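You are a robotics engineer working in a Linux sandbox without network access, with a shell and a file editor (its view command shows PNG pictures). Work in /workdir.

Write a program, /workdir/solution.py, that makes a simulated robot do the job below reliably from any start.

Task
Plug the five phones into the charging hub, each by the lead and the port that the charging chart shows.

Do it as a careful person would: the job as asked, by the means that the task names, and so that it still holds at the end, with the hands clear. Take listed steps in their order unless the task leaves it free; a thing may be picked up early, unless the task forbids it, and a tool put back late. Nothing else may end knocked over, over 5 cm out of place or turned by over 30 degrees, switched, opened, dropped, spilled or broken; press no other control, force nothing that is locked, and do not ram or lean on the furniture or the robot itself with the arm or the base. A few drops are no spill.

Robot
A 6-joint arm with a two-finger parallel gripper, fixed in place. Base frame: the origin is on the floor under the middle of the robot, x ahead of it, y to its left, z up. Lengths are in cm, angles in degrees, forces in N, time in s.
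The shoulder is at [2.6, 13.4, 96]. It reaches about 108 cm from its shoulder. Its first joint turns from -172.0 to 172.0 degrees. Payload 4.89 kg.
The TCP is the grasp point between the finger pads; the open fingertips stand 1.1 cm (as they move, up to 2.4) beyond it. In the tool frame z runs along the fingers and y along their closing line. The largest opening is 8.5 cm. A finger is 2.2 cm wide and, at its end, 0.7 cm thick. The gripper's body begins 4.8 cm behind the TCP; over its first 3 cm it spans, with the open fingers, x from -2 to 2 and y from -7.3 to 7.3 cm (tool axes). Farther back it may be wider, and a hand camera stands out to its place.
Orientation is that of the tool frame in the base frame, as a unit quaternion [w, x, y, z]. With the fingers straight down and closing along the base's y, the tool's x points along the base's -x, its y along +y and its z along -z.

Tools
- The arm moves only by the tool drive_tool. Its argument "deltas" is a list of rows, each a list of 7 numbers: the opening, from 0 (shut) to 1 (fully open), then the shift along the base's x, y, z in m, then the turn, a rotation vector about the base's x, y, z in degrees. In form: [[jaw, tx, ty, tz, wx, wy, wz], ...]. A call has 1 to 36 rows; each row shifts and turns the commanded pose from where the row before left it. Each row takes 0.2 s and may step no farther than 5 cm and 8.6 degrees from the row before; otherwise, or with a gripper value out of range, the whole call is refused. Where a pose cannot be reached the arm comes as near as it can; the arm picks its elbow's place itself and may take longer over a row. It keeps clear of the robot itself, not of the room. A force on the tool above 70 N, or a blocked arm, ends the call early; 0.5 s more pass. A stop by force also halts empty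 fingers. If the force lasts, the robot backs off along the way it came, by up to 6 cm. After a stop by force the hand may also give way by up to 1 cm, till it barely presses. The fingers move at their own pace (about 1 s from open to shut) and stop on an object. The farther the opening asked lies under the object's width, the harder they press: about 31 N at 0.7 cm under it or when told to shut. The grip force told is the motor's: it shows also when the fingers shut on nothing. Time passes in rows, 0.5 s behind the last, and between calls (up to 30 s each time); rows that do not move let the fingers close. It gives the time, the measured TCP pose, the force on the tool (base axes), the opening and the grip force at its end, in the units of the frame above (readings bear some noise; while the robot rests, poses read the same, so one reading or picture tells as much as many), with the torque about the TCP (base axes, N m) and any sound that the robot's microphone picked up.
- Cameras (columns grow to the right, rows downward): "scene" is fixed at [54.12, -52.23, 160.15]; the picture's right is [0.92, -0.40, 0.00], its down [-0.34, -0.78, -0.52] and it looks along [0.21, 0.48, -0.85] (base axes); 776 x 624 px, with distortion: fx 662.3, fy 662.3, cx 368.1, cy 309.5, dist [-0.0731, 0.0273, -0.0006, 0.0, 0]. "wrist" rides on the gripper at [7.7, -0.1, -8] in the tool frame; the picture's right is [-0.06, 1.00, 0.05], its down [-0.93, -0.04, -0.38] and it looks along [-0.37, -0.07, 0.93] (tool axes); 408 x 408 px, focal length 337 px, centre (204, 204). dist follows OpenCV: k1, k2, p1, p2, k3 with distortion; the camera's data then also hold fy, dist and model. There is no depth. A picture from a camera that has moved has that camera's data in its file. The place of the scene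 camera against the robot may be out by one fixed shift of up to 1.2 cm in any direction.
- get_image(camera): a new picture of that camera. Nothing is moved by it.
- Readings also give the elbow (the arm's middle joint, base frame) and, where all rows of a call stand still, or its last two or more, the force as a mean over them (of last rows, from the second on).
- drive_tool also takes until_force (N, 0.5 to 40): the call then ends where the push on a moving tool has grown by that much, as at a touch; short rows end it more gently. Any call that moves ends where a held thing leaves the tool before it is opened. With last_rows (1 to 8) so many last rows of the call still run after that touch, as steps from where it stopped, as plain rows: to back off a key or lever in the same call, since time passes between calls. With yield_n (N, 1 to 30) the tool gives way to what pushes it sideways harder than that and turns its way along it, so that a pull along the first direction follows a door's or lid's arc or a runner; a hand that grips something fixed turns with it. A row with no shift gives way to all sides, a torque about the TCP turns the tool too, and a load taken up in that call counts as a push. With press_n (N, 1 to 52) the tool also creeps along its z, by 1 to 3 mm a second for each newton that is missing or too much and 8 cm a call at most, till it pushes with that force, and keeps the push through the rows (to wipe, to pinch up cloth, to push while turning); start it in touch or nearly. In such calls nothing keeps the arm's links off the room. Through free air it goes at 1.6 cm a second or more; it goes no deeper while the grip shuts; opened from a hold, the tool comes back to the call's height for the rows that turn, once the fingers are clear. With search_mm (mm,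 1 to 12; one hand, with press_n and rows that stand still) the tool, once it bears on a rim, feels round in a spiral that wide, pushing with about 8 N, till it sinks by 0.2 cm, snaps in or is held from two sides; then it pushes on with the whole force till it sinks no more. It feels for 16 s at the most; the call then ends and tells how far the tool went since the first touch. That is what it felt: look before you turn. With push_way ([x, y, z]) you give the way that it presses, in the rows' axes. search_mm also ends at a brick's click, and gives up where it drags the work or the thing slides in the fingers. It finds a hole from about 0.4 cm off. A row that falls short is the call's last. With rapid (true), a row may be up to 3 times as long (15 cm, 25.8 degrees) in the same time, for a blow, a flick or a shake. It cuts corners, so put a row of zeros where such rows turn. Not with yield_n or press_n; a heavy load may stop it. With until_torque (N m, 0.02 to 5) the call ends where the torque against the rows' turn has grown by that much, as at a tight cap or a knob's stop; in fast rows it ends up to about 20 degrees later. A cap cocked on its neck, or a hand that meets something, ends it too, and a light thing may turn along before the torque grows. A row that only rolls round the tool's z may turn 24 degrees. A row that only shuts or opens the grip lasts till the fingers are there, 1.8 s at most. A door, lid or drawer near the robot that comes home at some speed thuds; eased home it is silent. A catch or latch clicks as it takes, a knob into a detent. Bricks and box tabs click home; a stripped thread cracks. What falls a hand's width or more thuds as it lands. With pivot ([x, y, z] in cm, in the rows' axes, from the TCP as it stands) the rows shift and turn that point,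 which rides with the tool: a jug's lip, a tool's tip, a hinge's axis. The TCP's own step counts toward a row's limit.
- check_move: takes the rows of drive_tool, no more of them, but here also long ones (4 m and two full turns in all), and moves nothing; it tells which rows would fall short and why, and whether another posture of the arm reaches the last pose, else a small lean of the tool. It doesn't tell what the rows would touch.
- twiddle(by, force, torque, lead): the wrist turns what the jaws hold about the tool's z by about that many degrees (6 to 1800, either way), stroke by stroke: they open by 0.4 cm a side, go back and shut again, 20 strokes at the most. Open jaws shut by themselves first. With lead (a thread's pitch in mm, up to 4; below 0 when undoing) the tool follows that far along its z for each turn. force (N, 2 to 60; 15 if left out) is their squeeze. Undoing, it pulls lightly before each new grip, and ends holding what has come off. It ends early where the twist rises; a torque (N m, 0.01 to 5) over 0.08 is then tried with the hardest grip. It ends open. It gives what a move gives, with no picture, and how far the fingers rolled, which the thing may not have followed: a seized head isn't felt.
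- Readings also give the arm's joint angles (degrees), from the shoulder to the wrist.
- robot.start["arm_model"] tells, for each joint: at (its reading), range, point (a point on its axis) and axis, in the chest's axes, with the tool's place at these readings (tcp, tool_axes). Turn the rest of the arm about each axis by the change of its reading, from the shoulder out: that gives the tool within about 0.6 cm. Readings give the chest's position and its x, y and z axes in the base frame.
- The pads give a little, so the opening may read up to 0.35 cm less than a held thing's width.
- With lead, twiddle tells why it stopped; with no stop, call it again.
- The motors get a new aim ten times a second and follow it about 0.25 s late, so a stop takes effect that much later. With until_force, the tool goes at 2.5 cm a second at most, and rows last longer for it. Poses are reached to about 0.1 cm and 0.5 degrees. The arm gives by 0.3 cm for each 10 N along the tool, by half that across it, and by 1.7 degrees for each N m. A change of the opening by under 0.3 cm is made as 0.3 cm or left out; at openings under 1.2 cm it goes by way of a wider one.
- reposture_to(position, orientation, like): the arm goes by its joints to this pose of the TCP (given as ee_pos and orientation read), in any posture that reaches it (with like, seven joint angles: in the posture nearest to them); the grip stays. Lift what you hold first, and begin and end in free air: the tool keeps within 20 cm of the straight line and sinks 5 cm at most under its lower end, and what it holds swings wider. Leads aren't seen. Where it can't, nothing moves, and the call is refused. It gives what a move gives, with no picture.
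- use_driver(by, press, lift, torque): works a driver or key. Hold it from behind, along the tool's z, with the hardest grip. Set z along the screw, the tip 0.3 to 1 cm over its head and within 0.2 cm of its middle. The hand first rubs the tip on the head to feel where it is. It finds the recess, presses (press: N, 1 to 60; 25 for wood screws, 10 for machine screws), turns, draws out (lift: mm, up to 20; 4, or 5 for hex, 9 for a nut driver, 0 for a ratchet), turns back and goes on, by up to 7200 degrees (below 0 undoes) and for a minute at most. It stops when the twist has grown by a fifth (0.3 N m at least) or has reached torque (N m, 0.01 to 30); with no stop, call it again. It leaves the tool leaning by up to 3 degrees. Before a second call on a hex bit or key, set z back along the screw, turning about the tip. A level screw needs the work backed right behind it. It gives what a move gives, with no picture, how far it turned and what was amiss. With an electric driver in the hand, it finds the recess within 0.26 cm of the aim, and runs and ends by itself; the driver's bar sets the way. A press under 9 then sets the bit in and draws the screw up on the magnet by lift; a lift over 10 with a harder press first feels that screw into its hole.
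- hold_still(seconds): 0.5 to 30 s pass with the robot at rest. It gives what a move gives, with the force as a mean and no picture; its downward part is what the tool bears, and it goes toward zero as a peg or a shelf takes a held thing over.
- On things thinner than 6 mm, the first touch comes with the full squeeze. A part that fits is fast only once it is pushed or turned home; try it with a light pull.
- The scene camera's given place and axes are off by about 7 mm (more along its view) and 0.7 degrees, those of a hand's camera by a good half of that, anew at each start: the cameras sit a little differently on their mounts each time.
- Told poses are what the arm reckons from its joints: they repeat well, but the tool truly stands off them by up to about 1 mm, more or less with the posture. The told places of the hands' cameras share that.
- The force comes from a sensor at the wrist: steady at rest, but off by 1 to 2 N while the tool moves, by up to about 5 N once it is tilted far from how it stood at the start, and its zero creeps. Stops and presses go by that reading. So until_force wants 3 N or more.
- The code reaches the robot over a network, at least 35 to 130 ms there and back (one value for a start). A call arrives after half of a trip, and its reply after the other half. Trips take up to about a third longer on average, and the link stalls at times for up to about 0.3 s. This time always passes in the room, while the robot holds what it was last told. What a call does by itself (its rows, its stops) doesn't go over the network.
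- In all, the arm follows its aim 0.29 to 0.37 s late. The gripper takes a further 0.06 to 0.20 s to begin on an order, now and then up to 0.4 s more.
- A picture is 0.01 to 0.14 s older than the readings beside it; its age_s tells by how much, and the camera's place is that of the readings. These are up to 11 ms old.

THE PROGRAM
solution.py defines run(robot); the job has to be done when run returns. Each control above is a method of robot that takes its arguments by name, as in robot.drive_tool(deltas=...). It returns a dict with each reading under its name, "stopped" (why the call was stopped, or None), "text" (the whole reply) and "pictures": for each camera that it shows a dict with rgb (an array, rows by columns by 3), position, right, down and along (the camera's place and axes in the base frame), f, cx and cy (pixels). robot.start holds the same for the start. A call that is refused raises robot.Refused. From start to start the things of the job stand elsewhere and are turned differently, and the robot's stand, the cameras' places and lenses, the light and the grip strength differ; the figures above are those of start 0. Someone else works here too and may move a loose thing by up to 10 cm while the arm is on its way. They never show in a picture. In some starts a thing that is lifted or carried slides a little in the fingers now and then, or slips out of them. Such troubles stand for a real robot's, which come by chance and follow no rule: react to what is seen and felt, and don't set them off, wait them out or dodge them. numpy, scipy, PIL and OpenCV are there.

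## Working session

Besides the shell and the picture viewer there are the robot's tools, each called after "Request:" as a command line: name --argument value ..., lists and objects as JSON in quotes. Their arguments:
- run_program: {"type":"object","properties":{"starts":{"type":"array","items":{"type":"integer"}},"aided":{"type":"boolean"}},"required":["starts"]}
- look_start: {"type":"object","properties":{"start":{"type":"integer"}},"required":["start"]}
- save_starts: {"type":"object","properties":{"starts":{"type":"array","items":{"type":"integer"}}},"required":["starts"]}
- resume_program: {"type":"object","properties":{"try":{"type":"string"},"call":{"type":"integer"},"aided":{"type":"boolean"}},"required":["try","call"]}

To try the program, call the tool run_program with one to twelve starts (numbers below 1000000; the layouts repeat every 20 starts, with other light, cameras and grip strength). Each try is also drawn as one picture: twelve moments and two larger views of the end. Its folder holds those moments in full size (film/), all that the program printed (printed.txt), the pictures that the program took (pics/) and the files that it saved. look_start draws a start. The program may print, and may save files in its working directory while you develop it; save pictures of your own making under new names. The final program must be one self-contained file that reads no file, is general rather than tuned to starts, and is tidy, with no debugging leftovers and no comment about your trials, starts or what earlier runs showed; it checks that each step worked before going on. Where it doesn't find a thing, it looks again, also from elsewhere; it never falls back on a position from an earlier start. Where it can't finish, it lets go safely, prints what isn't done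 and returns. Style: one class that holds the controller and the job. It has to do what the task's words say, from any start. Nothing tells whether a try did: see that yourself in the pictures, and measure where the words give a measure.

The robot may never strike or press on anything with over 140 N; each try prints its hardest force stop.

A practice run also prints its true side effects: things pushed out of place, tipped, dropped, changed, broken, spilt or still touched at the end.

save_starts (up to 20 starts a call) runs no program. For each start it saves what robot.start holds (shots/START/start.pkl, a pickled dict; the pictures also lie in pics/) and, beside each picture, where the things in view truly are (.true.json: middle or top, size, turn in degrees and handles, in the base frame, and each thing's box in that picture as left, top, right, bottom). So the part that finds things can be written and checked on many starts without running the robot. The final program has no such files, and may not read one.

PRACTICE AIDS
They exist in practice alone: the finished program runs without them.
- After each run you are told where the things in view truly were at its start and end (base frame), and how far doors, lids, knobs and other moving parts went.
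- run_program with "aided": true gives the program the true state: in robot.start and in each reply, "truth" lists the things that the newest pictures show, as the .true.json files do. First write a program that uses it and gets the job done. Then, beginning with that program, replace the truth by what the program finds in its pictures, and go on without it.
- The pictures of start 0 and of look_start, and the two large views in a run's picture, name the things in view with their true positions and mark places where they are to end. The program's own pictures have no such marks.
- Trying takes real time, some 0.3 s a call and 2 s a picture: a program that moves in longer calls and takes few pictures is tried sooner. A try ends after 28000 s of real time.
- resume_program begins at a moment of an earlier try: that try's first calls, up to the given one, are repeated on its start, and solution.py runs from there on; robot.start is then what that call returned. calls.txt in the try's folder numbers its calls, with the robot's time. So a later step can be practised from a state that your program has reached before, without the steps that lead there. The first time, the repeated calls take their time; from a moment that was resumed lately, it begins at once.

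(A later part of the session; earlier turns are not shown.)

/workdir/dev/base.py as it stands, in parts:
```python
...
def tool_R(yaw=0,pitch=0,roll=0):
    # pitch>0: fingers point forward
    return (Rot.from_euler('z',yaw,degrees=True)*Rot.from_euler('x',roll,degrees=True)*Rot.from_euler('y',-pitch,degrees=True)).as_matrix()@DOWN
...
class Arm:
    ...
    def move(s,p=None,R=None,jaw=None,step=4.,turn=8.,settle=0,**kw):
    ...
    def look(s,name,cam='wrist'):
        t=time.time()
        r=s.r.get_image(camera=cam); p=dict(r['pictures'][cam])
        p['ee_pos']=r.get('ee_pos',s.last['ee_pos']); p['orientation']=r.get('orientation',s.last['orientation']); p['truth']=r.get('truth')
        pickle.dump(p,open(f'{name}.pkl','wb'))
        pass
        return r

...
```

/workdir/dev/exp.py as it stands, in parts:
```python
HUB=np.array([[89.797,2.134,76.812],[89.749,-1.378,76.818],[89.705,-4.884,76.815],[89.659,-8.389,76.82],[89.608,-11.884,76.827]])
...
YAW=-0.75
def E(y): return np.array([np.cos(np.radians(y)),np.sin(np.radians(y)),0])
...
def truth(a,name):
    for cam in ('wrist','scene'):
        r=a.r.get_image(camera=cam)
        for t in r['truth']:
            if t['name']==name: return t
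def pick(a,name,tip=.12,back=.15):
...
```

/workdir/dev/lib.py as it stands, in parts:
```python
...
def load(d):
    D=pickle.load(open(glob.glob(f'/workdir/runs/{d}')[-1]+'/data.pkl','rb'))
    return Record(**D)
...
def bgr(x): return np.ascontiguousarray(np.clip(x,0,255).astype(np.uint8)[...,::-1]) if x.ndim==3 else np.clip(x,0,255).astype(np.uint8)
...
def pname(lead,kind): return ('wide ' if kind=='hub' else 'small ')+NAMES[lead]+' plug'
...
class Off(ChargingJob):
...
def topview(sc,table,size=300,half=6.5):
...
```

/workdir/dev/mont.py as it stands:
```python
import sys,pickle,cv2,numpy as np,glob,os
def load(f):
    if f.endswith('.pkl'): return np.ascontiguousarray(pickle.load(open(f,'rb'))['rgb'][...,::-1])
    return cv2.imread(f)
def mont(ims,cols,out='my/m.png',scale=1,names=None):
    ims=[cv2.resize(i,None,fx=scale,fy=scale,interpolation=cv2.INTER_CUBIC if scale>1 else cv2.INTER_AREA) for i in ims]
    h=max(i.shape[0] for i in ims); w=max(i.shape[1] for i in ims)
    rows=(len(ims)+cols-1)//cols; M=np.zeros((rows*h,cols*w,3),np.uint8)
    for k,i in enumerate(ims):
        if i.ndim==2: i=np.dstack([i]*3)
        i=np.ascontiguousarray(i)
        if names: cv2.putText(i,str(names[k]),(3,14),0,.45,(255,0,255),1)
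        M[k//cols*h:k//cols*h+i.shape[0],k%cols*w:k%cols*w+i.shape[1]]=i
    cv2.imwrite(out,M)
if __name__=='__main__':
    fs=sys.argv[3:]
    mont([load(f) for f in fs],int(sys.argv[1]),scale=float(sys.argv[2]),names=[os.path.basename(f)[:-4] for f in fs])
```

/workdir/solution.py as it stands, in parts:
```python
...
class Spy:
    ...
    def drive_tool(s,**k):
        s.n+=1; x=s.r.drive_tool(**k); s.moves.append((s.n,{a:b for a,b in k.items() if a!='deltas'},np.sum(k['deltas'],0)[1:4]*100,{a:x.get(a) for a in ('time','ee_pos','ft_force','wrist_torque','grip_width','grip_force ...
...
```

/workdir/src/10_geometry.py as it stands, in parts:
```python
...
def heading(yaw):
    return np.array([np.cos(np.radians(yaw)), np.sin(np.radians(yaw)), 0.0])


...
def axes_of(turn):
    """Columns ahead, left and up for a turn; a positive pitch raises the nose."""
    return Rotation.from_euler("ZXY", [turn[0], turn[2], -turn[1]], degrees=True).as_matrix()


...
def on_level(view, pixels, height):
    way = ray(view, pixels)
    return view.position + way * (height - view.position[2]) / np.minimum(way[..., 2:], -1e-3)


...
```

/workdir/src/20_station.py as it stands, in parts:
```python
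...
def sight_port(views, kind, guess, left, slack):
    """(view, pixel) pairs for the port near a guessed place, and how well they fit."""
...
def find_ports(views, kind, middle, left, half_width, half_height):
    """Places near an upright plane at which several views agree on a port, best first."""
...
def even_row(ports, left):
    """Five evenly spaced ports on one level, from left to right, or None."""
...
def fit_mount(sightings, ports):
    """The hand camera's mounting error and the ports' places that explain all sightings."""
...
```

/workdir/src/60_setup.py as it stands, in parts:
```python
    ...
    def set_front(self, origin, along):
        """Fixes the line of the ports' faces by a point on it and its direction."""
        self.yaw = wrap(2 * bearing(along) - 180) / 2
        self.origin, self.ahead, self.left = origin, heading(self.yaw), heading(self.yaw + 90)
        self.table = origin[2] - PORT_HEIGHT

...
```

```bash
cd /workdir && cat runs/011_start16/log.txt | sed 's/  */ /g' | cut -c1-170
```

```text
t 68.5 origin [ 72.1 -12.19 77.37] yaw -0.36 sides [7, -14, 3, 23, 0, -32, -3, 14, -7, -23]
#1 t=80 call=91 wide green plug side 9.7 depth 9.5 yaw 22
 fit z 0.42 [19.78 -3.09 -4.62] sup 0.89 (array([ 0.01, -0.03, -0.01]), 0, 90) | shift -0.20 pitch 0 open 2.50 cost 0.0 
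 take True w 1.68 F 31.9 tips 0.12 dtable -0.03
 held [ 0.2 0.06 -2.06] 90 to home [-1.75 0.08 0.03]
 7 [-0.59 -0.01 -0.03] [-0.4, 0.3, 0.8] None w 1.68
 22 [ 0.07 -0.02 -0.02] [-1.3, -0.1, 0.6] snap w 1.68
 after [ 0.24 0. -2.02] 90 to home [ 0.05 -0.01 0.03]
#2 t=136 call=144 wide red plug side -3.6 depth 8.5 yaw 38
 fit z 0.40 [36.96 0.57 -5.02] sup 0.91 (array([ 0.02, -0.05, -0.06]), 0, 90) | shift -0.20 pitch 0 open 2.50 cost 0.1 
 take True w 1.68 F 31.6 tips 0.09 dtable 0.00
 held [ 0.13 0.05 -2.09] 90 to home [-1.67 0.09 -0.07]
 7 [-0.56 0.03 0.01] [0.5, -0.6, 1.4] None w 1.68
 22 [0.1 0.05 0.01] [-1.9, -0.3, 1.5] snap w 1.68
 after [ 0.11 -0.04 -2.02] 90 to home [ 0.03 -0. 0.03]
#3 t=194 call=199 wide black plug side -13.7 depth 14.0 yaw 8
 fit z 0.38 [ 5.08 -2.45 -1.24] sup 0.91 (array([ 0.07, 0.05, -0.08]), 0, 90) | shift -0.20 pitch 0 open 2.50 cost 0.0 
 take True w 1.68 F 31.7 tips 0.12 dtable 0.01
 held [ 0.17 0.03 -2.06] 90 to home [-1.7 0.07 0.03]
 7 [-0.64 0.03 -0.03] [-1.3, 0.1, 0.3] None w 1.68
 22 [-0.1 0.01 -0.01] [8.0, -0.5, -1.0] snap w 1.68
 after [ 0.2 -0.02 -2.13] 90 to home [-0.1 -0.02 -0.07]
#4 t=250 call=252 small black plug side -26.0 depth 10.8 yaw -38
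 fit z 0.33 [-33.08 -1.8 -0.29] sup 0.88 (array([ 0.18, -0.11, -0.02]), 1, 90) | shift -0.20 pitch 0 open 2.05 cost 0.0 
 take True w 1.32 F 32.2 tips 0.11 dtable 0.03
 held [-0.03 -0.01 -2.1 ] 90 to home [-1.67 0.04 -0.02]
 7 [-0.48 -0.01 -0.04] [-1.1, 0.1, 0.6] None w 1.32
 28 3 [ 0.1 -0.03 0.1 ] [-3.9, 0.3, 2.9] snap w 1.32
 after [-0.04 -0.02 -2.16] 86 to home [-0.26 -0.05 0.08]
#5 t=313 call=307 small red plug side -7.1 depth 9.4 yaw -22
 fit z 0.32 [-20.21 -4.28 -3.12] sup 0.88 (array([ 0.19, -0.03, 0. ]), 1, 90) | shift -0.20 pitch 0 open 2.05 cost 0.0 
 take True w 1.32 F 32.3 tips 0.08 dtable 0.00
 held [ 0.01 -0.01 -2.15] 90 to home [-1.53 0.08 -0.02]
 7 [-0.41 -0.01 0.01] [-0.6, -0.5, 1.4] None w 1.32
 22 [-0. -0.03 0.02] [-1.7, -1.0, 0.6] snap w 1.32
 after [-0.01 0.01 -2.14] 90 to home [-0.23 -0.01 -0.02]
#6 t=369 call=362 wide orange plug side 23.0 depth 4.7 yaw -45
 fit z 0.46 [-42.69 -1.79 -10.67] sup 0.87 (array([0.07, 0.08, 0.04]), 0, 90) | shift -0.20 pitch 0 open 2.50 cost 0.0 
 take True w 1.68 F 32.5 tips 0.12 dtable -0.03
 held [ 0.2 0.05 -2.05] 90 to home [-1.68 0.06 0.03]
 7 [-0.58 -0.03 0.01] [0.4, -0.6, 1.0] None w 1.68
 22 [ 0.03 -0.01 0. ] [-1.5, 1.2, 0.0] snap w 1.68
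 after [ 0.24 -0.01 -2.04] 89 to home [ 0.02 -0.03 0.03]
#7 t=428 call=416 small green plug side 3.2 depth 2.4 yaw 22
 fit z 0.51 [23.4 3.17 0. ] sup 0.84 (array([0.12, 0.05, 0.16]), 0, 90) | shift -0.90 pitch 5 open 2.05 cost 3.0 SWEEP
 take False w 0.0 F 23.2 tips 1.08 dtable 0.00
 NOT SEATED
#8 t=464 call=456 small green plug side 3.2 depth 2.4 yaw 22
 fit z 0.54 [23.53 2.62 0.88] sup 0.80 (array([0.08, 0.04, 0.19]), 1, 90) | shift -0.90 pitch 5 open 2.05 cost 3.8 SWEEP
 take False w 0.0 F 25.5 tips 1.06 dtable 0.00
 NOT SEATED
#9 t=500 call=496 small green plug side 3.2 depth 2.4 yaw 22
 fit z 0.50 [23.96 2.09 5.39] sup 0.76 (array([0.08, 0.04, 0.15]), 1, 90) | shift -6.51 pitch 0 open 1.25 cost 5.6 LOOSE
 take False w 0.0 F 25.6 tips 0.52 dtable 0.00
 NOT SEATED
#10 t=540 call=536 small grey plug side -30.3 depth 6.7 yaw 8
 fit z 0.15 [ 9.39 0.87 13.44] sup 0.88 (array([ 0.18, 0.08, -0.2 ]), 0, 90) | shift -0.20 pitch 0 open 2.05 cost 0.0 
 take True w 1.32 F 31.9 tips 0.07 dtable 0.04
 held [ 0.05 0.05 -2.12] 90 to home [-1.61 0.06 0. ]
 7 [-0.47 -0.01 0.02] [0.3, -0.7, 1.0] None w 1.32
 28 3 [ 0.04 -0.07 0.13] [-2.2, 0.0, 3.0] snap w 1.32
 after [ 0.1 -0.01 -2.12] 86 to home [-0.21 -0.03 0.1 ]
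#11 t=591 call=587 wide grey plug side -20.2 depth 6.0 yaw -15
 fit z 0.17 [-14.66 -0.21 7.64] sup 0.83 (array([ 0.02, -0.01, -0.24]), 0, 90) | shift -0.20 pitch 0 open 2.50 cost 0.0 
 take True w 1.68 F 32.0 tips 0.09 dtable -0.02
 held [ 0.17 0.02 -2.13] 90 to home [-1.63 0.08 -0.07]
 7 [-0.63 0. 0.02] [-1.4, -0.5, -0.2] None w 1.68
 22 [0.04 0.01 0.02] [-2.1, -1.1, 0.0] snap w 1.68
 after [ 0.09 -0.02 -2.03] 89 to home [-0.03 -0.01 0.03]
#12 t=652 call=643 small orange plug side 15.7 depth 10.8 yaw 45
 fit z 0.36 [47.74 -3.87 -3.16] sup 0.87 (array([0.09, 0.05, 0.03]), 180, 90) | shift -0.20 pitch 0 open 2.05 cost 0.0 
 take True w 1.32 F 32.1 tips 0.10 dtable 0.00
 held [ 0.04 0.04 -2.12] 90 to home [-1.56 0.17 -0.01]
 7 [-0.46 -0.03 0.01] [-1.6, -0.9, 0.7] None w 1.32
 28 3 [ 0.1 -0.06 0.12] [-1.6, 0.0, 3.1] snap w 1.32
 after [ 0.03 -0.01 -2.16] 86 to home [-0.26 -0.02 0.09]
#13 t=715 call=698 small green plug side 3.2 depth 2.6 yaw 22
 fit z 0.39 [20.9 -0.58 -5.71] sup 0.76 (array([0.14, 0.02, 0.06]), 0, 90) | shift -6.58 pitch 0 open 1.25 cost 6.4 LOOSE
 take False w 0.0 F 25.1 tips 0.54 dtable 0.00
 NOT SEATED
#14 t=752 call=737 small green plug side 3.2 depth 2.7 yaw 22
 fit z 0.41 [20.41 2.59 -5.51] sup 0.75 (array([0.1 , 0.04, 0.08]), -1, 90) | shift -4.29 pitch 0 open 1.25 cost 6.8 LOOSE SWEEP
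 take True w 0.28 F 31.9 tips 0.13 dtable 0.01
 NOT SEATED
#15 t=799 call=783 small green plug side 4.7 depth 6.3 yaw 38
 fit z 0.43 [36.93 -2.39 -0.86] sup 0.77 (array([0.14, 0.1 , 0.11]), 0, 90) | shift -0.20 pitch 10 open 2.05 cost 5.7 SWEEP
 take True w 1.32 F 31.8 tips 0.27 dtable -0.00
 MOVE True 813 [60.89, 11.02, 83.19] [1.1, -1.7, 0.2] pop None
 held [ 0.23 0.01 -2.41] 90 to home [-1.39 0.07 -0.05]
 7 [-0.6 0.02 -0.04] [0.1, -0.5, 0.0] None w 1.32
 28 3 [-0.09 -0.01 0.06] [-1.9, -0.1, 3.4] snap w 1.32
 after [ 0.25 -0.02 -2.35] 87 to home [-0.19 -0.02 0.05]
```

```bash
cd /workdir && cat > dev/brief.py <<'EOF'
import sys,re,glob
for pat in sys.argv[1:]:
  for d in sorted(glob.glob(f'/workdir/runs/{pat}')):
    s=re.sub(r' +',' ',open(d+'/log.txt').read()).replace('array','').replace('np.float32','').replace('np.float64',''); blocks=re.split(r'(?m)^(?=#)',s); print('=====',d.split('/')[-1],blocks[0].strip()[:600],len(blocks)-1)
    for b in blocks[1:]:
        if re.search('NOT SEATED|MOVE|SURVEY|Trace|!!',b): print(b.rstrip())
EOF
python3 dev/brief.py 011_start5; ls -l --time-style=full-iso runs/011_start5/ runs/011_start5/pics | head -14
```

```text
===== 011_start5 t 62.6 origin [86.77 0.99 77.49] yaw -3.66 sides [7, -15, 3, 23, 0, -31, -3, 14, -7, -23] 22
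#6 t=342 call=359 wide red plug side -1.4 depth 4.0 yaw 0
 fit z 0.42 [-1.63 1.05 -1.97] sup 0.85 (([-0.01, 0.12, -0.07]), 0, 90) | shift -0.20 pitch 0 open 2.50 cost 0.0 
 take True w 1.68 F 37.6 tips 0.13 dtable -0.05
 held [ 0.18 -0.01 -1.98] 90 to home [-1.65 0.06 0.14]
 7 [-0.44 -0.04 -0.09] [1.1, -0.2, -0.3] None w 1.68
 22 [ 0.08 -0.01 -0.09] [-2.4, 0.3, 0.7] snap w 1.68
 after [ 0.19 -0.02 -2.05] 89 to home [ 0.06 -0.03 -0.06]
 SURVEY? 7 wide grey plug (([ 73.27, -19.62, 73.81]), (1.1)) ([72.4, -19.8, 73.8], 90, [73.3, 74.2])
#8 t=448 call=464 wide black plug side -17.3 depth 9.1 yaw -15
 fit z 0.42 [-14.14 -2.84 -0.81] sup 0.77 (([-0.03, 0.09, -0.11]), -1, 90) | shift -2.53 pitch 0 open 1.40 cost 4.2 LOOSE
 take True w 0.64 F 36.3 tips 0.09 dtable 0.06
 MOVE False 489 [71.65, -13.89, 77.1] [-0.2, -0.6, -0.2] None stopped in row 4: the held thing left the tool; the commanded pose is now the measured one
 NOT SEATED
#10 t=548 call=563 small orange plug side 14.2 depth 3.3 yaw 68
 fit z 0.39 [69.69 -1. 5.15] sup 0.91 (([ 0.02, 0.18, -0.02]), -1, 90) | None
 NOT SEATED
#11 t=568 call=591 small orange plug side 14.2 depth 3.3 yaw 68
 fit z 0.41 [69.47 -0.24 4.2 ] sup 0.81 (([0. , 0.18, 0. ]), -2, 90) | None
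 NOT SEATED
#12 t=589 call=619 small orange plug side 14.0 depth 3.4 yaw 68
 fit z 0.36 [69.97 -0.22 5.31] sup 0.85 (([ 0.04, 0.19, -0.05]), -1, 90) | None
 NOT SEATED
#13 t=611 call=647 small orange plug side 14.2 depth 3.3 yaw 68
 fit z 0.46 [69.49 -0.85 4.24] sup 0.87 (([0.01, 0.19, 0.05]), -2, 90) | None
 NOT SEATED
#15 t=690 call=727 small orange plug side 14.2 depth 3.3 yaw 68
 fit z 0.37 [70.2 -1.53 6.02] sup 0.83 (([ 0.03, 0.18, -0.04]), -1, 90) | None
 NOT SEATED
#16 t=712 call=755 small orange plug side 14.2 depth 3.3 yaw 68
 fit z 0.33 [70.08 -1.37 7.25] sup 0.82 (([ 0.05, 0.17, -0.08]), -1, 90) | None
 NOT SEATED
#17 t=733 call=783 small orange plug side 14.2 depth 3.3 yaw 68
 fit z 0.37 [69.98 -1.82 6.66] sup 0.83 (([ 0.03, 0.17, -0.04]), -1, 90) | None
 NOT SEATED
#18 t=755 call=811 small orange plug side 14.2 depth 3.3 yaw 68
 fit z 0.36 [70.06 -1.13 7.71] sup 0.76 (([ 0.04, 0.18, -0.05]), -1, 90) | None
 NOT SEATED
#19 t=776 call=839 small orange plug side 14.2 depth 3.3 yaw 68
 fit z 0.39 [70.4 -0.6 7.08] sup 0.84 (([ 0.02, 0.17, -0.02]), -1, 90) | None
 NOT SEATED
#20 t=798 call=868 small orange plug side 14.2 depth 3.3 yaw 68
 fit z 0.37 [70.46 -1.34 7.43] sup 0.82 (([ 0.02, 0.19, -0.04]), -1, 90) | None
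 NOT SEATED
#21 t=819 call=897 small orange plug side 14.2 depth 3.3 yaw 68
 MOVE False 906 [82.94, 10.6, 87.68] [0.1, -0.9, -0.2] None None
 fit z 0.39 [69.88 -1.27 7.38] sup 0.82 (([ 0.03, 0.16, -0.02]), -1, 90) | None
 NOT SEATED
#22 t=841 call=925 small orange plug side 14.2 depth 3.3 yaw 68
 fit z 0.33 [70.33 -1.62 5.27] sup 0.83 (([ 0.05, 0.18, -0.08]), -1, 90) | None
 NOT SEATED
runs/011_start5/:
total 63460
-rw-r--r-- 1 agent agent    21090 1970-01-01 00:00:00.000000000 +0000 calls.txt
-rw-r--r-- 1 agent agent 63643247 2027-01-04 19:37:30.553626150 +0000 data.pkl
drwxr-xr-x 2 agent agent     4096 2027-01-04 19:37:48.905626924 +0000 film
-rw-r--r-- 1 agent agent  1208337 1970-01-01 00:00:00.000000000 +0000 film.png
-rw-r--r-- 1 agent agent     6881 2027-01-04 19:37:30.493626147 +0000 log.txt
drwxr-xr-x 2 agent agent    20480 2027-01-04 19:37:29.940118529 +0000 pics
-rw-r--r-- 1 agent agent       18 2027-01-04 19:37:30.493626147 +0000 printed.txt
-rw-r--r-- 1 agent agent    65502 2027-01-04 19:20:54.655949577 +0000 solution.py

runs/011_start5/pics:
total 56664
-rw-r--r-- 1 agent agent    272 1970-01-01 00:00:00.000000000 +0000 000_scene.json
```

View /workdir/runs/011_start0/film.png

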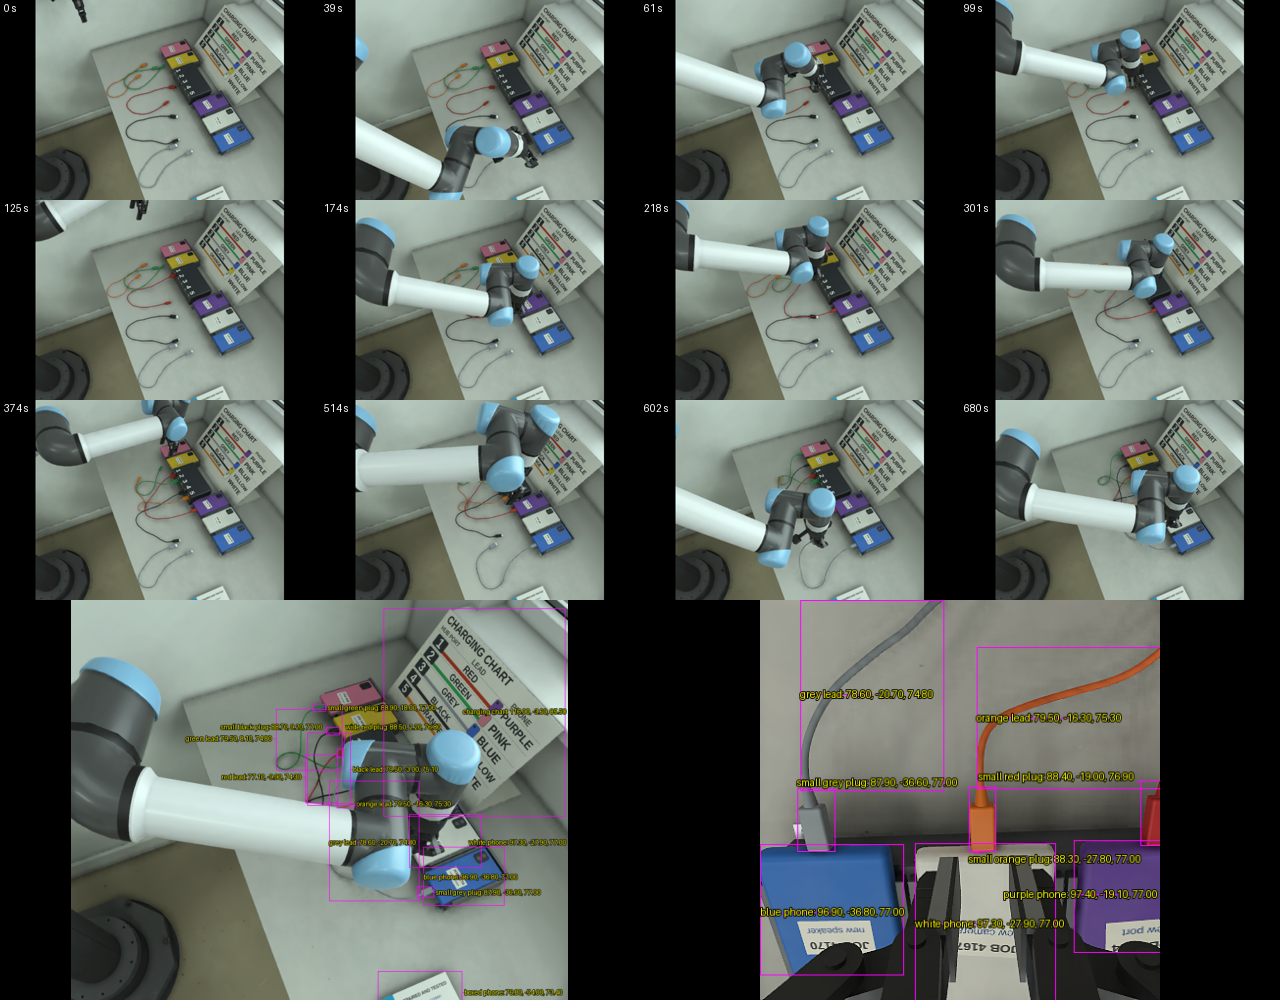

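```bash
cd /workdir && cat >> dev/lib.py <<'EOF'
def unpack(v):
    if not hasattr(v,'png'): return Record(**{**vars(v),'rgb':v.rgb.astype(np.float32)})
    rgb=cv2.imdecode(v.png,1).astype(np.float32)
    return Record(**{**vars(v),'rgb':rgb,'clear':np.unpackbits(v.clear).reshape(rgb.shape[:2])>0})
def V(D,tag): return [unpack(v) for t,v in D.log if t==tag]
def job(D,step):
    j=Off.__new__(Off); j.set_front(D.origin,heading(D.yaw+90)); j.leads=D.leads; j.aim=D.origin
    ev=next(e for e in D.events if e.step==step); j.table=ev.table; j.reaches=lambda *a:True
    j.ends=[Record(**{**vars(e),'seated':s,'plug':p,'tried':[]}) for e,s,p in zip(D.ends,ev.seated,ev.plugs)]
    return j,ev,next(e for e in j.ends if pname(e.lead,e.kind)==ev.name)
def label(im,t): im=im.copy(); cv2.putText(im,t,(3,13),0,.45,(0,0,0),3); cv2.putText(im,t,(3,13),0,.45,(255,255,255),1); return im
def event_pics(D,step,size=300,n=3,tilted=True):
    ev=next(e for e in D.events if e.step==step); vs=V(D,f'close{step}'); R=lambda v:cv2.resize(bgr(v.rgb)[::-1,::-1],(size,size),interpolation=cv2.INTER_AREA)
    if ev.scene is None: im=R(vs[0])
    else:
        ev.scene.views=vs; im=topview(ev.scene,ev.table,size); g=ev.grasp; c=ev.scene.plug.centre; half=6.5
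        px=lambda p:(int((c[1]-p[1]+half)/2/half*size),int((c[0]-p[0]+half)/2/half*size))
        for p in ev.scene.plug.cord: cv2.circle(im,px(p),2,(0,0,0),1)
        if g:
            for s in (-1,1): cv2.polylines(im,[np.array([px(g.tips+x*heading(g.yaw)+s*(g.opening/2+y)*heading(g.yaw+90)) for x,y in ((-1.1,0),(1.1,0),(1.1,.7),(-1.1,.7))])],True,(0,0,255),1)
            if g.entry is not None: cv2.circle(im,px(g.entry),5,(0,0,255),1)
    hs=[R(v) for v in V(D,f'hand{step}')][:n]
    return [label(im,f'{step} {ev.name}')]+[R(vs[2])]*tilted+hs+[np.zeros_like(im)]*(n-len(hs))
EOF
cat > dev/ev.py <<'EOF'
from lib import *
# usage: ev.py n run:step,step ...
ims=[]; n=int(sys.argv[1])
for a in sys.argv[2:]:
    r,st=a.split(':'); D=load(r)
    for s in st.split(','): ims+=event_pics(D,int(s),260,n)
mont(ims,6 if n==1 else n+2,scale=1)
EOF
python3 dev/ev.py 1 011_start16:7,9,14,15 011_start5:8,10 011_start0:4,1
cat > dev/mv.py <<'EOF'
from lib import *
D=load(sys.argv[1])
for r in sys.argv[2:]:
  a,b=map(int,r.split('-'))
  for n,k,d,x in D.moves:
    if a<=n<=b: print(n,*[f'{p}={q}' for p,q in k.items() if p!='push_way'],d,x['ee_pos'],x['ft_force'],x['grip_width'],x['heard'] or '',(x['stopped'] or '')[:50])
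EOF
python3 dev/mv.py 011_start16 425-434 507-518 810-814
```

```text
427 [ 4.1   9.47 -0.26] [72.48, -4.37, 85.76] [0.0, -0.4, 0.5] 8.53  
431 [-5.06 -2.57 -1.22] [67.46, -6.93, 84.59] [0.0, 0.0, 0.7] 0.0  
432 [ 0.    0.   -2.91] [67.47, -6.92, 81.61] [0.1, 0.5, 1.1] 0.0  
433 [ 0.   0.  -4.2] [67.47, -6.93, 77.46] [-0.2, 0.2, 1.2] 0.0  
434 [ 0.02  0.01 -0.02] [67.47, -6.94, 77.47] [-0.3, 0.3, 1.3] 0.0  
507 [ 4.1   9.47 -0.26] [72.61, -4.39, 85.83] [0.1, -0.7, 0.8] 8.53  
510 [-8.99 -7.17 -1.22] [63.64, -11.55, 84.58] [-0.1, -0.1, 1.1] 1.25  
511 [ 0.  0. -3.] [63.62, -11.55, 81.57] [-0.1, -0.3, 1.4] 1.25  
512 [ 0.   0.  -4.2] [63.66, -11.56, 77.34] [0.1, -0.7, 0.6] 1.25  
513 [-0.08  0.03  0.01] [63.56, -11.53, 77.36] [-0.1, -0.7, 0.9] 1.25  
514 until_force=5 [ 0.    0.   -1.37] [63.61, -11.54, 76.09] [1.7, -0.9, 3.2] 1.27  
515 until_force=3.5 [ 0.    0.   -0.73] [63.62, -11.57, 75.95] [0.7, -1.0, 3.4] 1.27  stopped in row 6: the force on the tool changed by
516 [-0.06  0.04  0.09] [63.52, -11.51, 76.02] [1.3, -1.1, 2.1] 1.27  
517 [0. 0. 0.] [63.58, -11.53, 76.07] [3.0, -2.0, 3.3] 0.0  
518 [0. 0. 0.] [63.58, -11.53, 76.07] [3.0, -1.7, 3.4] 0.0  
811 [0.   0.   7.26] [65.2, -7.79, 83.08] [-0.4, -0.2, 0.0] 1.32  
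812 [-2.12  0.01  0.  ] [63.13, -7.82, 83.02] [1.9, -0.9, -1.5] 1.32  
813 [-2.26 18.84  0.  ] [60.89, 11.02, 83.19] [1.1, -1.7, 0.2] 1.32 pop 
814 [ 8.   -0.05  0.  ] [68.83, 11.0, 83.08] [-0.3, 0.2, 0.7] 1.32  
```

View /workdir/my/m.png

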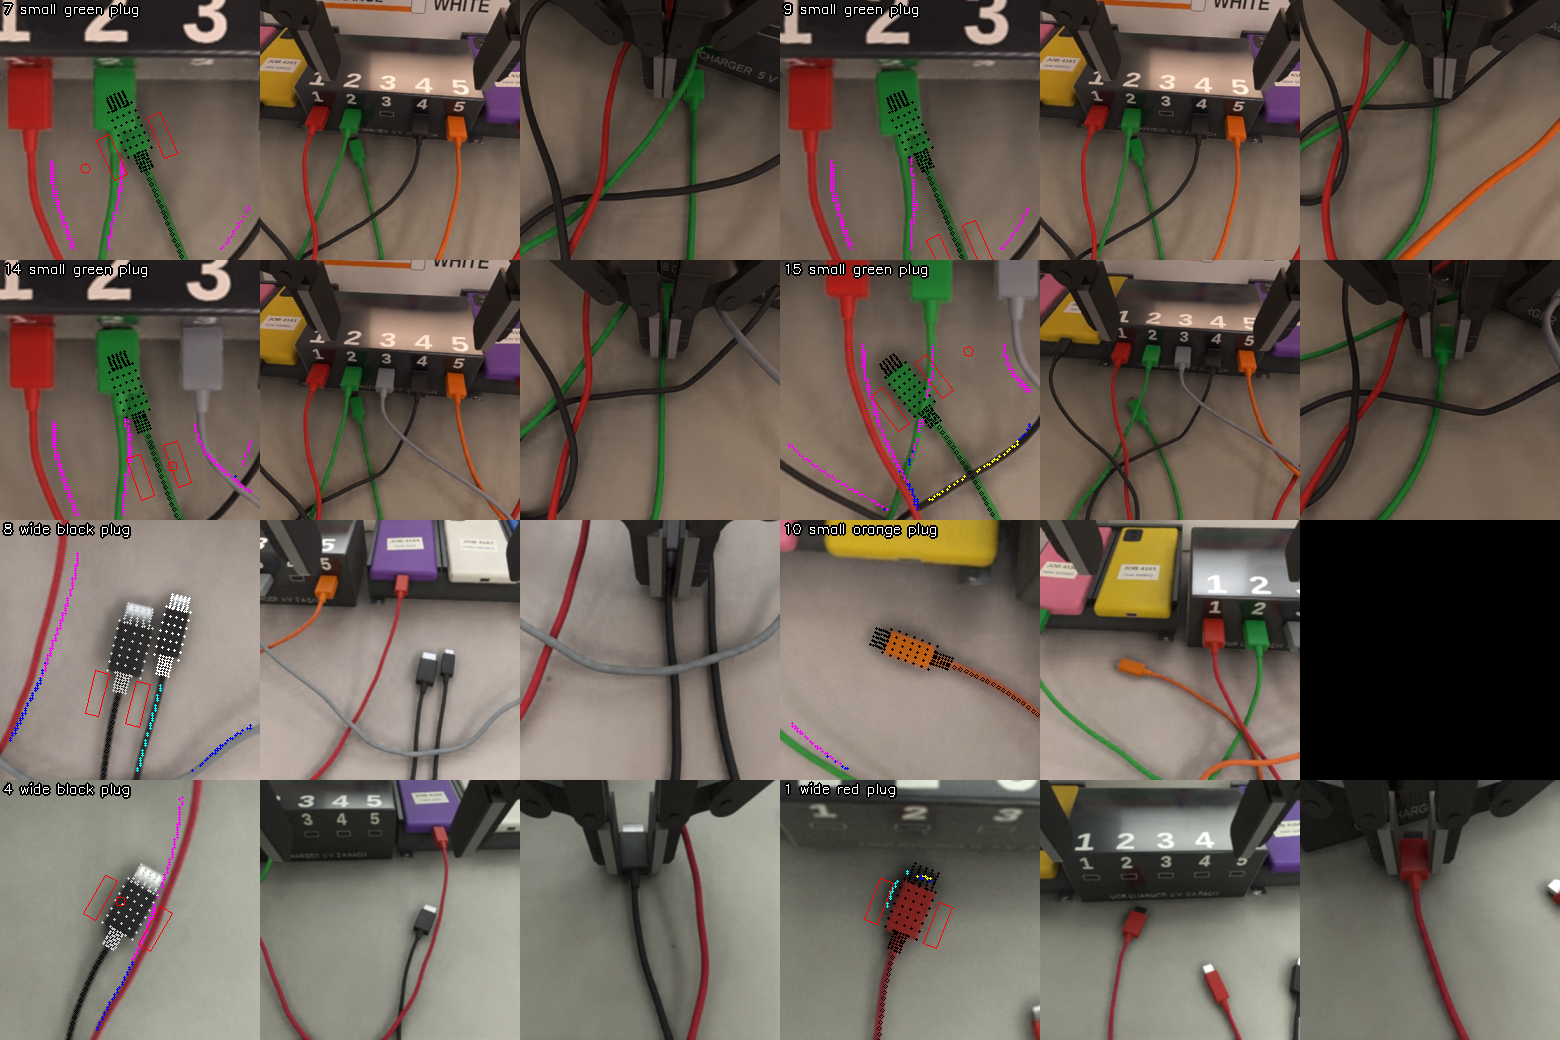

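```bash
cd /workdir && cat dev/base.py dev/exp.py > solution.py && cat >> solution.py <<'EOF'

np.set_printoptions(precision=2,suppress=True)
def run(robot):
    a=Arm(robot); name='wide orange plug'
    T=lambda: {k:v for k,v in truth(a,name).items() if k!='name'}
    pick(a,name); yaw=10; c=np.array([77.,17.,72.6])
    def rollat(roll,z,jaw=None):
        R=tool_R(yaw,0,roll); a.move(c+Z*z-R[:,2]*2.05,R,jaw=jaw,step=1.5,turn=5,settle=2)
    rollat(0,6); rollat(42,6); rollat(42,1.7); a.look('r1'); print(T(),a.last['ft_force'])
    rollat(42,8); rollat(135,12); print(a.last['ee_pos'],T()); a.move(jaw=5); a.move(settle=6); 
    rollat(60,14); rollat(0,12); a.look('r2'); t=T(); print(t)
    for k in range(3):
        if 0<t['yaw']<180 and t['foot_top_z'][1]<73.7: break
        pick(a,name); rollat(0,8); rollat(60,10); rollat(150,13); print(a.last['ee_pos'],T()); a.move(jaw=5); a.move(settle=3); a.move(a.p+E(0)*4+Z); a.move(settle=4); rollat(60,15); rollat(0,12); t=T(); print(t)
    y=t['yaw']-90; p=np.array(t['centre'])-E(y)*.15; p[2]=75.12
    a.move([*p[:2],84],tool_R(y),jaw=2.5); a.look('flipped'); a.move(p+Z*2,settle=1); a.move(p,step=.5,settle=1); a.move(jaw=0); a.move(settle=2); a.move(p+Z*7); print(T(),a.last['grip_width'])
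    q=HUB[0]+Z*2.07-E(YAW)*2.37
    a.move(q-E(YAW)*3,tool_R(YAW)); a.move(q-E(YAW)*.2,settle=2); a.look('pre')
    r=robot.drive_tool(deltas=[[0,0,0,0,0,0,0]]*5,press_n=26,search_mm=4,push_way=E(YAW).tolist())
    print(np.array(r['ee_pos'])-q,r['ft_force'],r.get('heard'),r['stopped'],T())
EOF
cat > dev/t2.py <<'EOF'
from lib import *
D=load('011_start7'); vs=V(D,'station'); print(len(vs),D.origin,D.yaw)
left=heading(D.yaw+90)
mont([label(bgr(v.rgb)[::-1,::-1].copy(),str(i)) for i,v in enumerate(vs[:18])],6,scale=.62)
EOF
python3 dev/t2.py
```

```text
60 [79.57 -1.99 77.08] -6.883971369729039
```

Request:
run_program --starts '[0]' --aided true

```text
start 0: the program ran to its end; ended at 154 s after 108 calls; force stops 0; side effects: charge lead orange a is still touched; picture: runs/012_start0/film.png
truly, at the start (base frame, cm): red lead middle [71.2, -3.7, 72.8]; wide red plug middle [86.7, -1.5, 73.0], turned -112.0 degrees; small red plug middle [80.0, -8.7, 73.0], turned -75.0 degrees; green lead middle [74.2, 9.9, 73.0]; wide green plug middle [83.9, 13.0, 73.0], turned -100.0 degrees; small green plug middle [87.7, 12.3, 73.0], turned -60.0 degrees; grey lead middle [63.8, -34.5, 72.8]; wide grey plug middle [73.3, -29.1, 73.0], turned -95.0 degrees; small grey plug middle [78.3, -34.3, 73.0], turned -90.0 degrees; black lead middle [66.2, -17.6, 72.8]; wide black plug middle [79.9, -16.4, 73.0], turned -119.0 degrees; small black plug middle [75.6, -27.3, 73.0], turned -94.0 degrees; orange lead middle [64.8, 10.4, 72.8]; wide orange plug middle [79.1, 17.2, 73.0], turned -80.0 degrees; small orange plug middle [73.5, 11.5, 73.0], turned -70.0 degrees
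truly, at the end (base frame, cm): red lead middle [70.9, -3.0, 72.8]; wide red plug middle [86.6, -1.5, 73.0], turned -109.0 degrees; small red plug middle [79.6, -8.0, 73.0], turned -80.0 degrees; green lead middle [74.6, 8.8, 73.0]; wide green plug middle [84.0, 13.1, 73.0], turned -98.0 degrees; small green plug middle [87.7, 12.3, 73.0], turned -62.0 degrees; grey lead middle [63.8, -34.5, 72.8]; wide grey plug middle [73.3, -29.1, 73.0], turned -95.0 degrees; small grey plug middle [78.3, -34.3, 73.0], turned -90.0 degrees; black lead middle [66.2, -17.6, 72.8]; wide black plug middle [79.9, -16.4, 73.0], turned -119.0 degrees; small black plug middle [75.6, -27.3, 73.0], turned -94.0 degrees; orange lead middle [75.8, 5.0, 74.3]; wide orange plug middle [87.6, 2.3, 77.4], turned 88.0 degrees; small orange plug middle [78.1, 10.2, 73.0], turned -48.0 degrees; yellow phone middle [97.7, 9.1, 77.0], turned -91.0 degrees
 N', 'stops so far': 2, 'pictures': {}}
{'centre': [75.9, 21.0, 73.0], 'size': [1.7, 0.9, 4.4], 'yaw': -65.0, 'tilt': 90, 'foot_top_z': [72.6, 73.5]}
{'name': 'wide orange plug', 'centre': [75.9, 21.0, 80.0], 'size': [1.7, 0.9, 4.4], 'yaw': -65.0, 'tilt': 90, 'foot_top_z': [79.6, 80.5]} 30.5
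[77.74, 15.16, 86.46] {'centre': [77.6, 17.2, 87.2], 'size': [1.7, 0.9, 4.4], 'yaw': 96.0, 'tilt': 91, 'foot_top_z': [86.2, 88.2]}
SHORT {'stopped': None, 'time': 88.4, 'ee_pos': [77.87, 15.19, 86.51], 'orientation': [-0.063, -0.058, 0.581, 0.81], 'ft_force': [-0.8, -2.4, 2.3], 'wrist_torque': [-0.43, 0.0, -0.22], 'grip_width': 5.04, 'grip_force': 0.1, 'joint angles': [-15.7, 95.9, 0.0, 1.4, -30.5, 31.4, -124.7], 'out of reach, approached as far as the arm can': 'row 1 (row 1: joint 3 at its end (1 is at the shoulder); short by 1.9 cm and 0.0 degrees)', "joints allow a turn about the tool's z of": [300.0, -50.0], 'hardest press of base, trunk or arm so far': '80 N', 'stops so far': 3, 'pictures': {}}
{'centre': [77.0, 19.6, 73.0], 'size': [1.7, 0.9, 4.4], 'yaw': -74.0, 'tilt': 90, 'foot_top_z': [72.6, 73.5]}
{'name': 'wide orange plug', 'centre': [77.0, 19.5, 80.1], 'size': [1.7, 0.9, 4.4], 'yaw': -74.0, 'tilt': 90, 'foot_top_z': [79.6, 80.5]} 30.8
[77.65, 15.32, 85.18] {'centre': [77.4, 17.2, 85.8], 'size': [1.7, 0.9, 4.4], 'yaw': 96.0, 'tilt': 91, 'foot_top_z': [84.8, 86.8]}
SHORT {'stopped': None, 'time': 119.6, 'ee_pos': [77.77, 15.31, 85.12], 'orientation': [-0.06, -0.056, 0.582, 0.809], 'ft_force': [-0.9, -2.8, 2.7], 'wrist_torque': [-0.5, -0.04, -0.2], 'grip_width': 5.0, 'grip_force': 0.0, 'joint angles': [-15.7, 96.9, 0.0, 1.3, -29.6, 31.1, -124.9], 'out of reach, approached as far as the arm can': 'row 1 (row 1: joint 3 at its end (1 is at the shoulder); short by 1.9 cm and 0.0 degrees)', "joints allow a turn about the tool's z of": [300.0, -50.0], 'the wrist leant on something, up to 5 N': '', 'hardest press of base, trunk or arm so far': '80 N', 'stops so far': 4, 'pictures': {}}
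{'centre': [77.4, 18.9, 73.0], 'size': [1.7, 0.9, 4.4], 'yaw': -75.0, 'tilt': 90, 'foot_top_z': [72.6, 73.5]}
{'centre': [77.4, 18.8, 80.0], 'size': [1.7, 0.9, 4.4], 'yaw': -75.0, 'tilt': 90, 'foot_top_z': [79.6, 80.5]} 1.68
[0.42 0.2  0.58] [-3.2, -0.1, 1.4] None stopped in row 5: it sank and bears again, or is held from two sides; the commanded pose is now the measured one {'centre': [87.6, 2.3, 77.4], 'size': [1.7, 0.9, 4.4], 'yaw': 88.0, 'tilt': 100, 'foot_top_z': [76.5, 78.2]}
```

View /workdir/my/m.png

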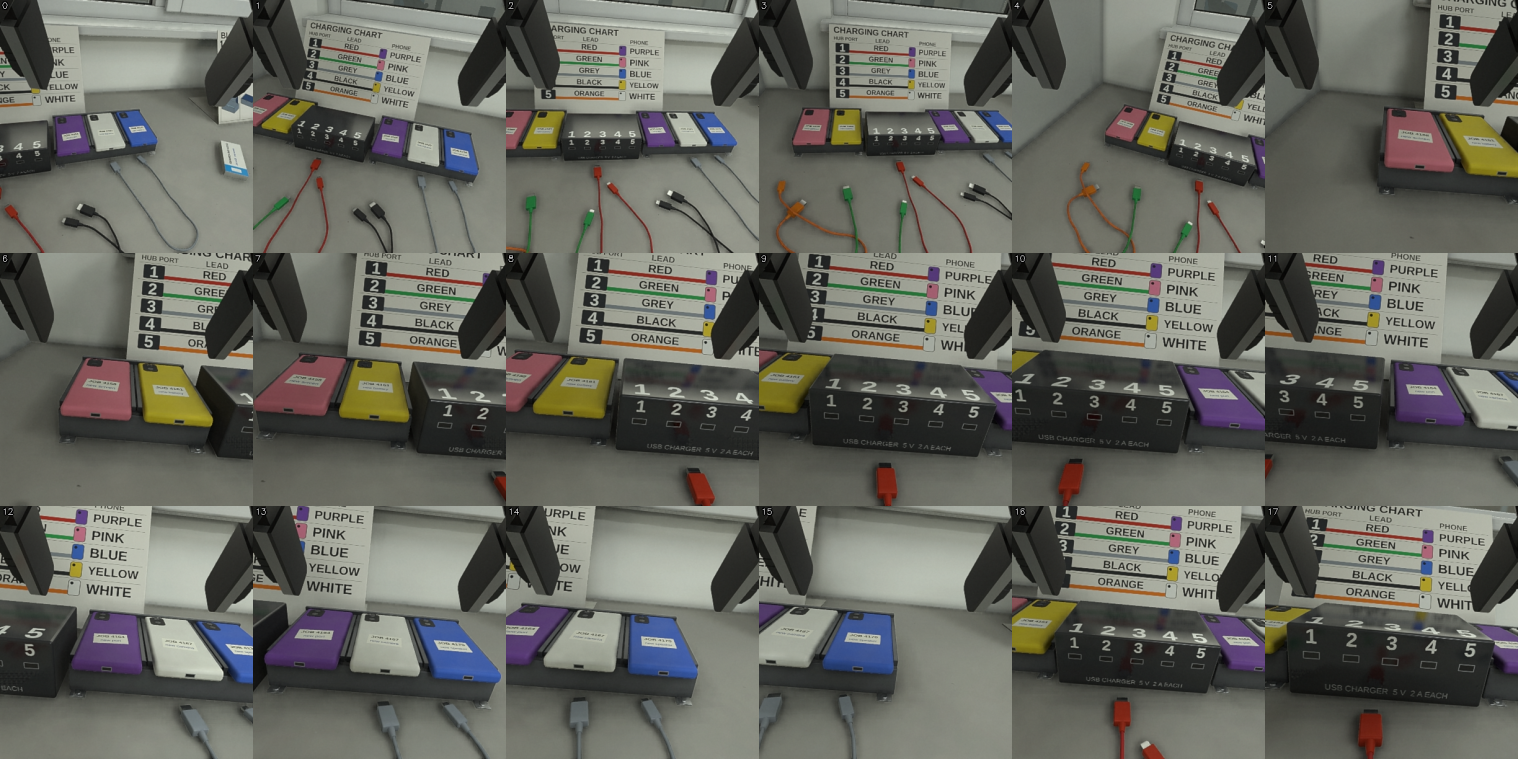

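```bash
cd /workdir && cat > dev/t2.py <<'EOF'
from lib import *
D=load('011_start7'); vs=V(D,'station'); left=heading(D.yaw+90); A=axes_of((D.yaw,0,0))
print([round((on_level(v,v.centre,D.origin[2])-D.origin)@left) for v in vs])
for sl in (slice(5,16),slice(26,38),slice(38,50)):
    ports=find_ports(vs[sl],'hub',D.origin,left,50,3.5); print((np.array(ports)-D.origin)@A); hub=even_row(ports,left)
    print((np.array(find_ports(vs[sl],'phone',D.origin,left,55,1.2))-D.origin)@A)
    if sl.start==5:
        s=[sight_port(vs[16:26], "hub", port, left, 1.0) for port in hub]; print([(len(a),b) for a,b in s]); print(fit_mount([a for a,b in s],hub))
EOF
python3 dev/t2.py
```

```text
[-29, -10, -8, 4, 20, 26, 20, 14, 8, 2, -4, -10, -16, -22, -28, -34, 0, 0, 3, 1, 0, 0, 0, -2, -3, 0, 31, 24, 18, 12, 5, -1, -8, -14, -20, -27, -33, -40, 0, 0, 3, 2, 0, 0, 0, -1, -3, 0, 31, 24, 18, 12, 5, -1, -8, -14, -20, -27, -33, -40]
[[ -0.12  -3.72   0.13]
 [ -0.1   -7.22   0.13]
 [ -0.21  -0.21   0.16]
 [ -0.22   3.28   0.15]
 [ -0.29   6.78   0.17]
 [  2.83  -5.74  -1.99]
 [  2.75   1.43  -1.97]
 [ -0.22 -23.41  -3.42]]
[[  0.37 -23.22   0.25]
 [  0.07  13.97   0.22]
 [  0.35 -14.61   0.21]
 [ -0.1   -7.21   0.13]
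 [ -0.2   -0.21   0.16]
 [ -0.22   3.28   0.14]
 [ -0.3    6.78   0.17]
 [ -0.12  -3.72   0.13]
 [ -0.07  22.57   0.26]
 [  0.51 -31.84   0.21]]
[(10, np.float64(9.348192242513827)), (10, np.float64(9.388782824604117)), (10, np.float64(9.207559702443286)), (10, np.float64(9.35093967404497)), (10, np.float64(9.276605201082038))]
(array([ 0.41,  0.09,  0.07, -0.01,  0.01, -0.01]), array([[80.4 ,  5.04, 77.14],
       [79.98,  1.53, 77.1 ],
       [79.57, -1.98, 77.06],
       [79.15, -5.49, 77.02],
       [78.74, -9.  , 76.98]]), 0.12234895679828185)
[[-0.17  0.02  0.07]
 [-0.23  3.52  0.05]
 [-0.1  -6.97  0.07]
 [-0.14 -3.47  0.02]
 [-0.26  7.02  0.1 ]]
[[ -0.04  22.84   0.11]
 [  0.48 -31.58   0.18]
 [  0.36 -14.36   0.13]
 [ -0.15  -3.47   0.03]
 [ -0.24   3.52   0.05]
 [ -0.17   0.03   0.07]
 [ -0.26   7.02   0.1 ]
 [ -0.1   -6.97   0.07]
 [ -3.8   -1.4    1.81]]
[[ 0.01 -7.05 -0.1 ]
 [-0.02  7.07  0.07]
 [-0.01  3.54  0.02]
 [-0.   -3.52 -0.06]
 [-0.01  0.01 -0.01]]
[[  0.01  -7.05  -0.1 ]
 [ -0.02   7.07   0.07]
 [ -0.01   3.54   0.02]
 [ -0.    -3.52  -0.06]
 [ -0.01   0.01  -0.02]
 [  0.04  22.84   0.08]
 [ -2.62   4.55   2.1 ]
 [ -2.59   1.65   2.05]
 [ -2.54  -4.17   1.96]
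 [  0.43 -14.55  -0.14]
 [ -2.56  -1.26   2.  ]]
```

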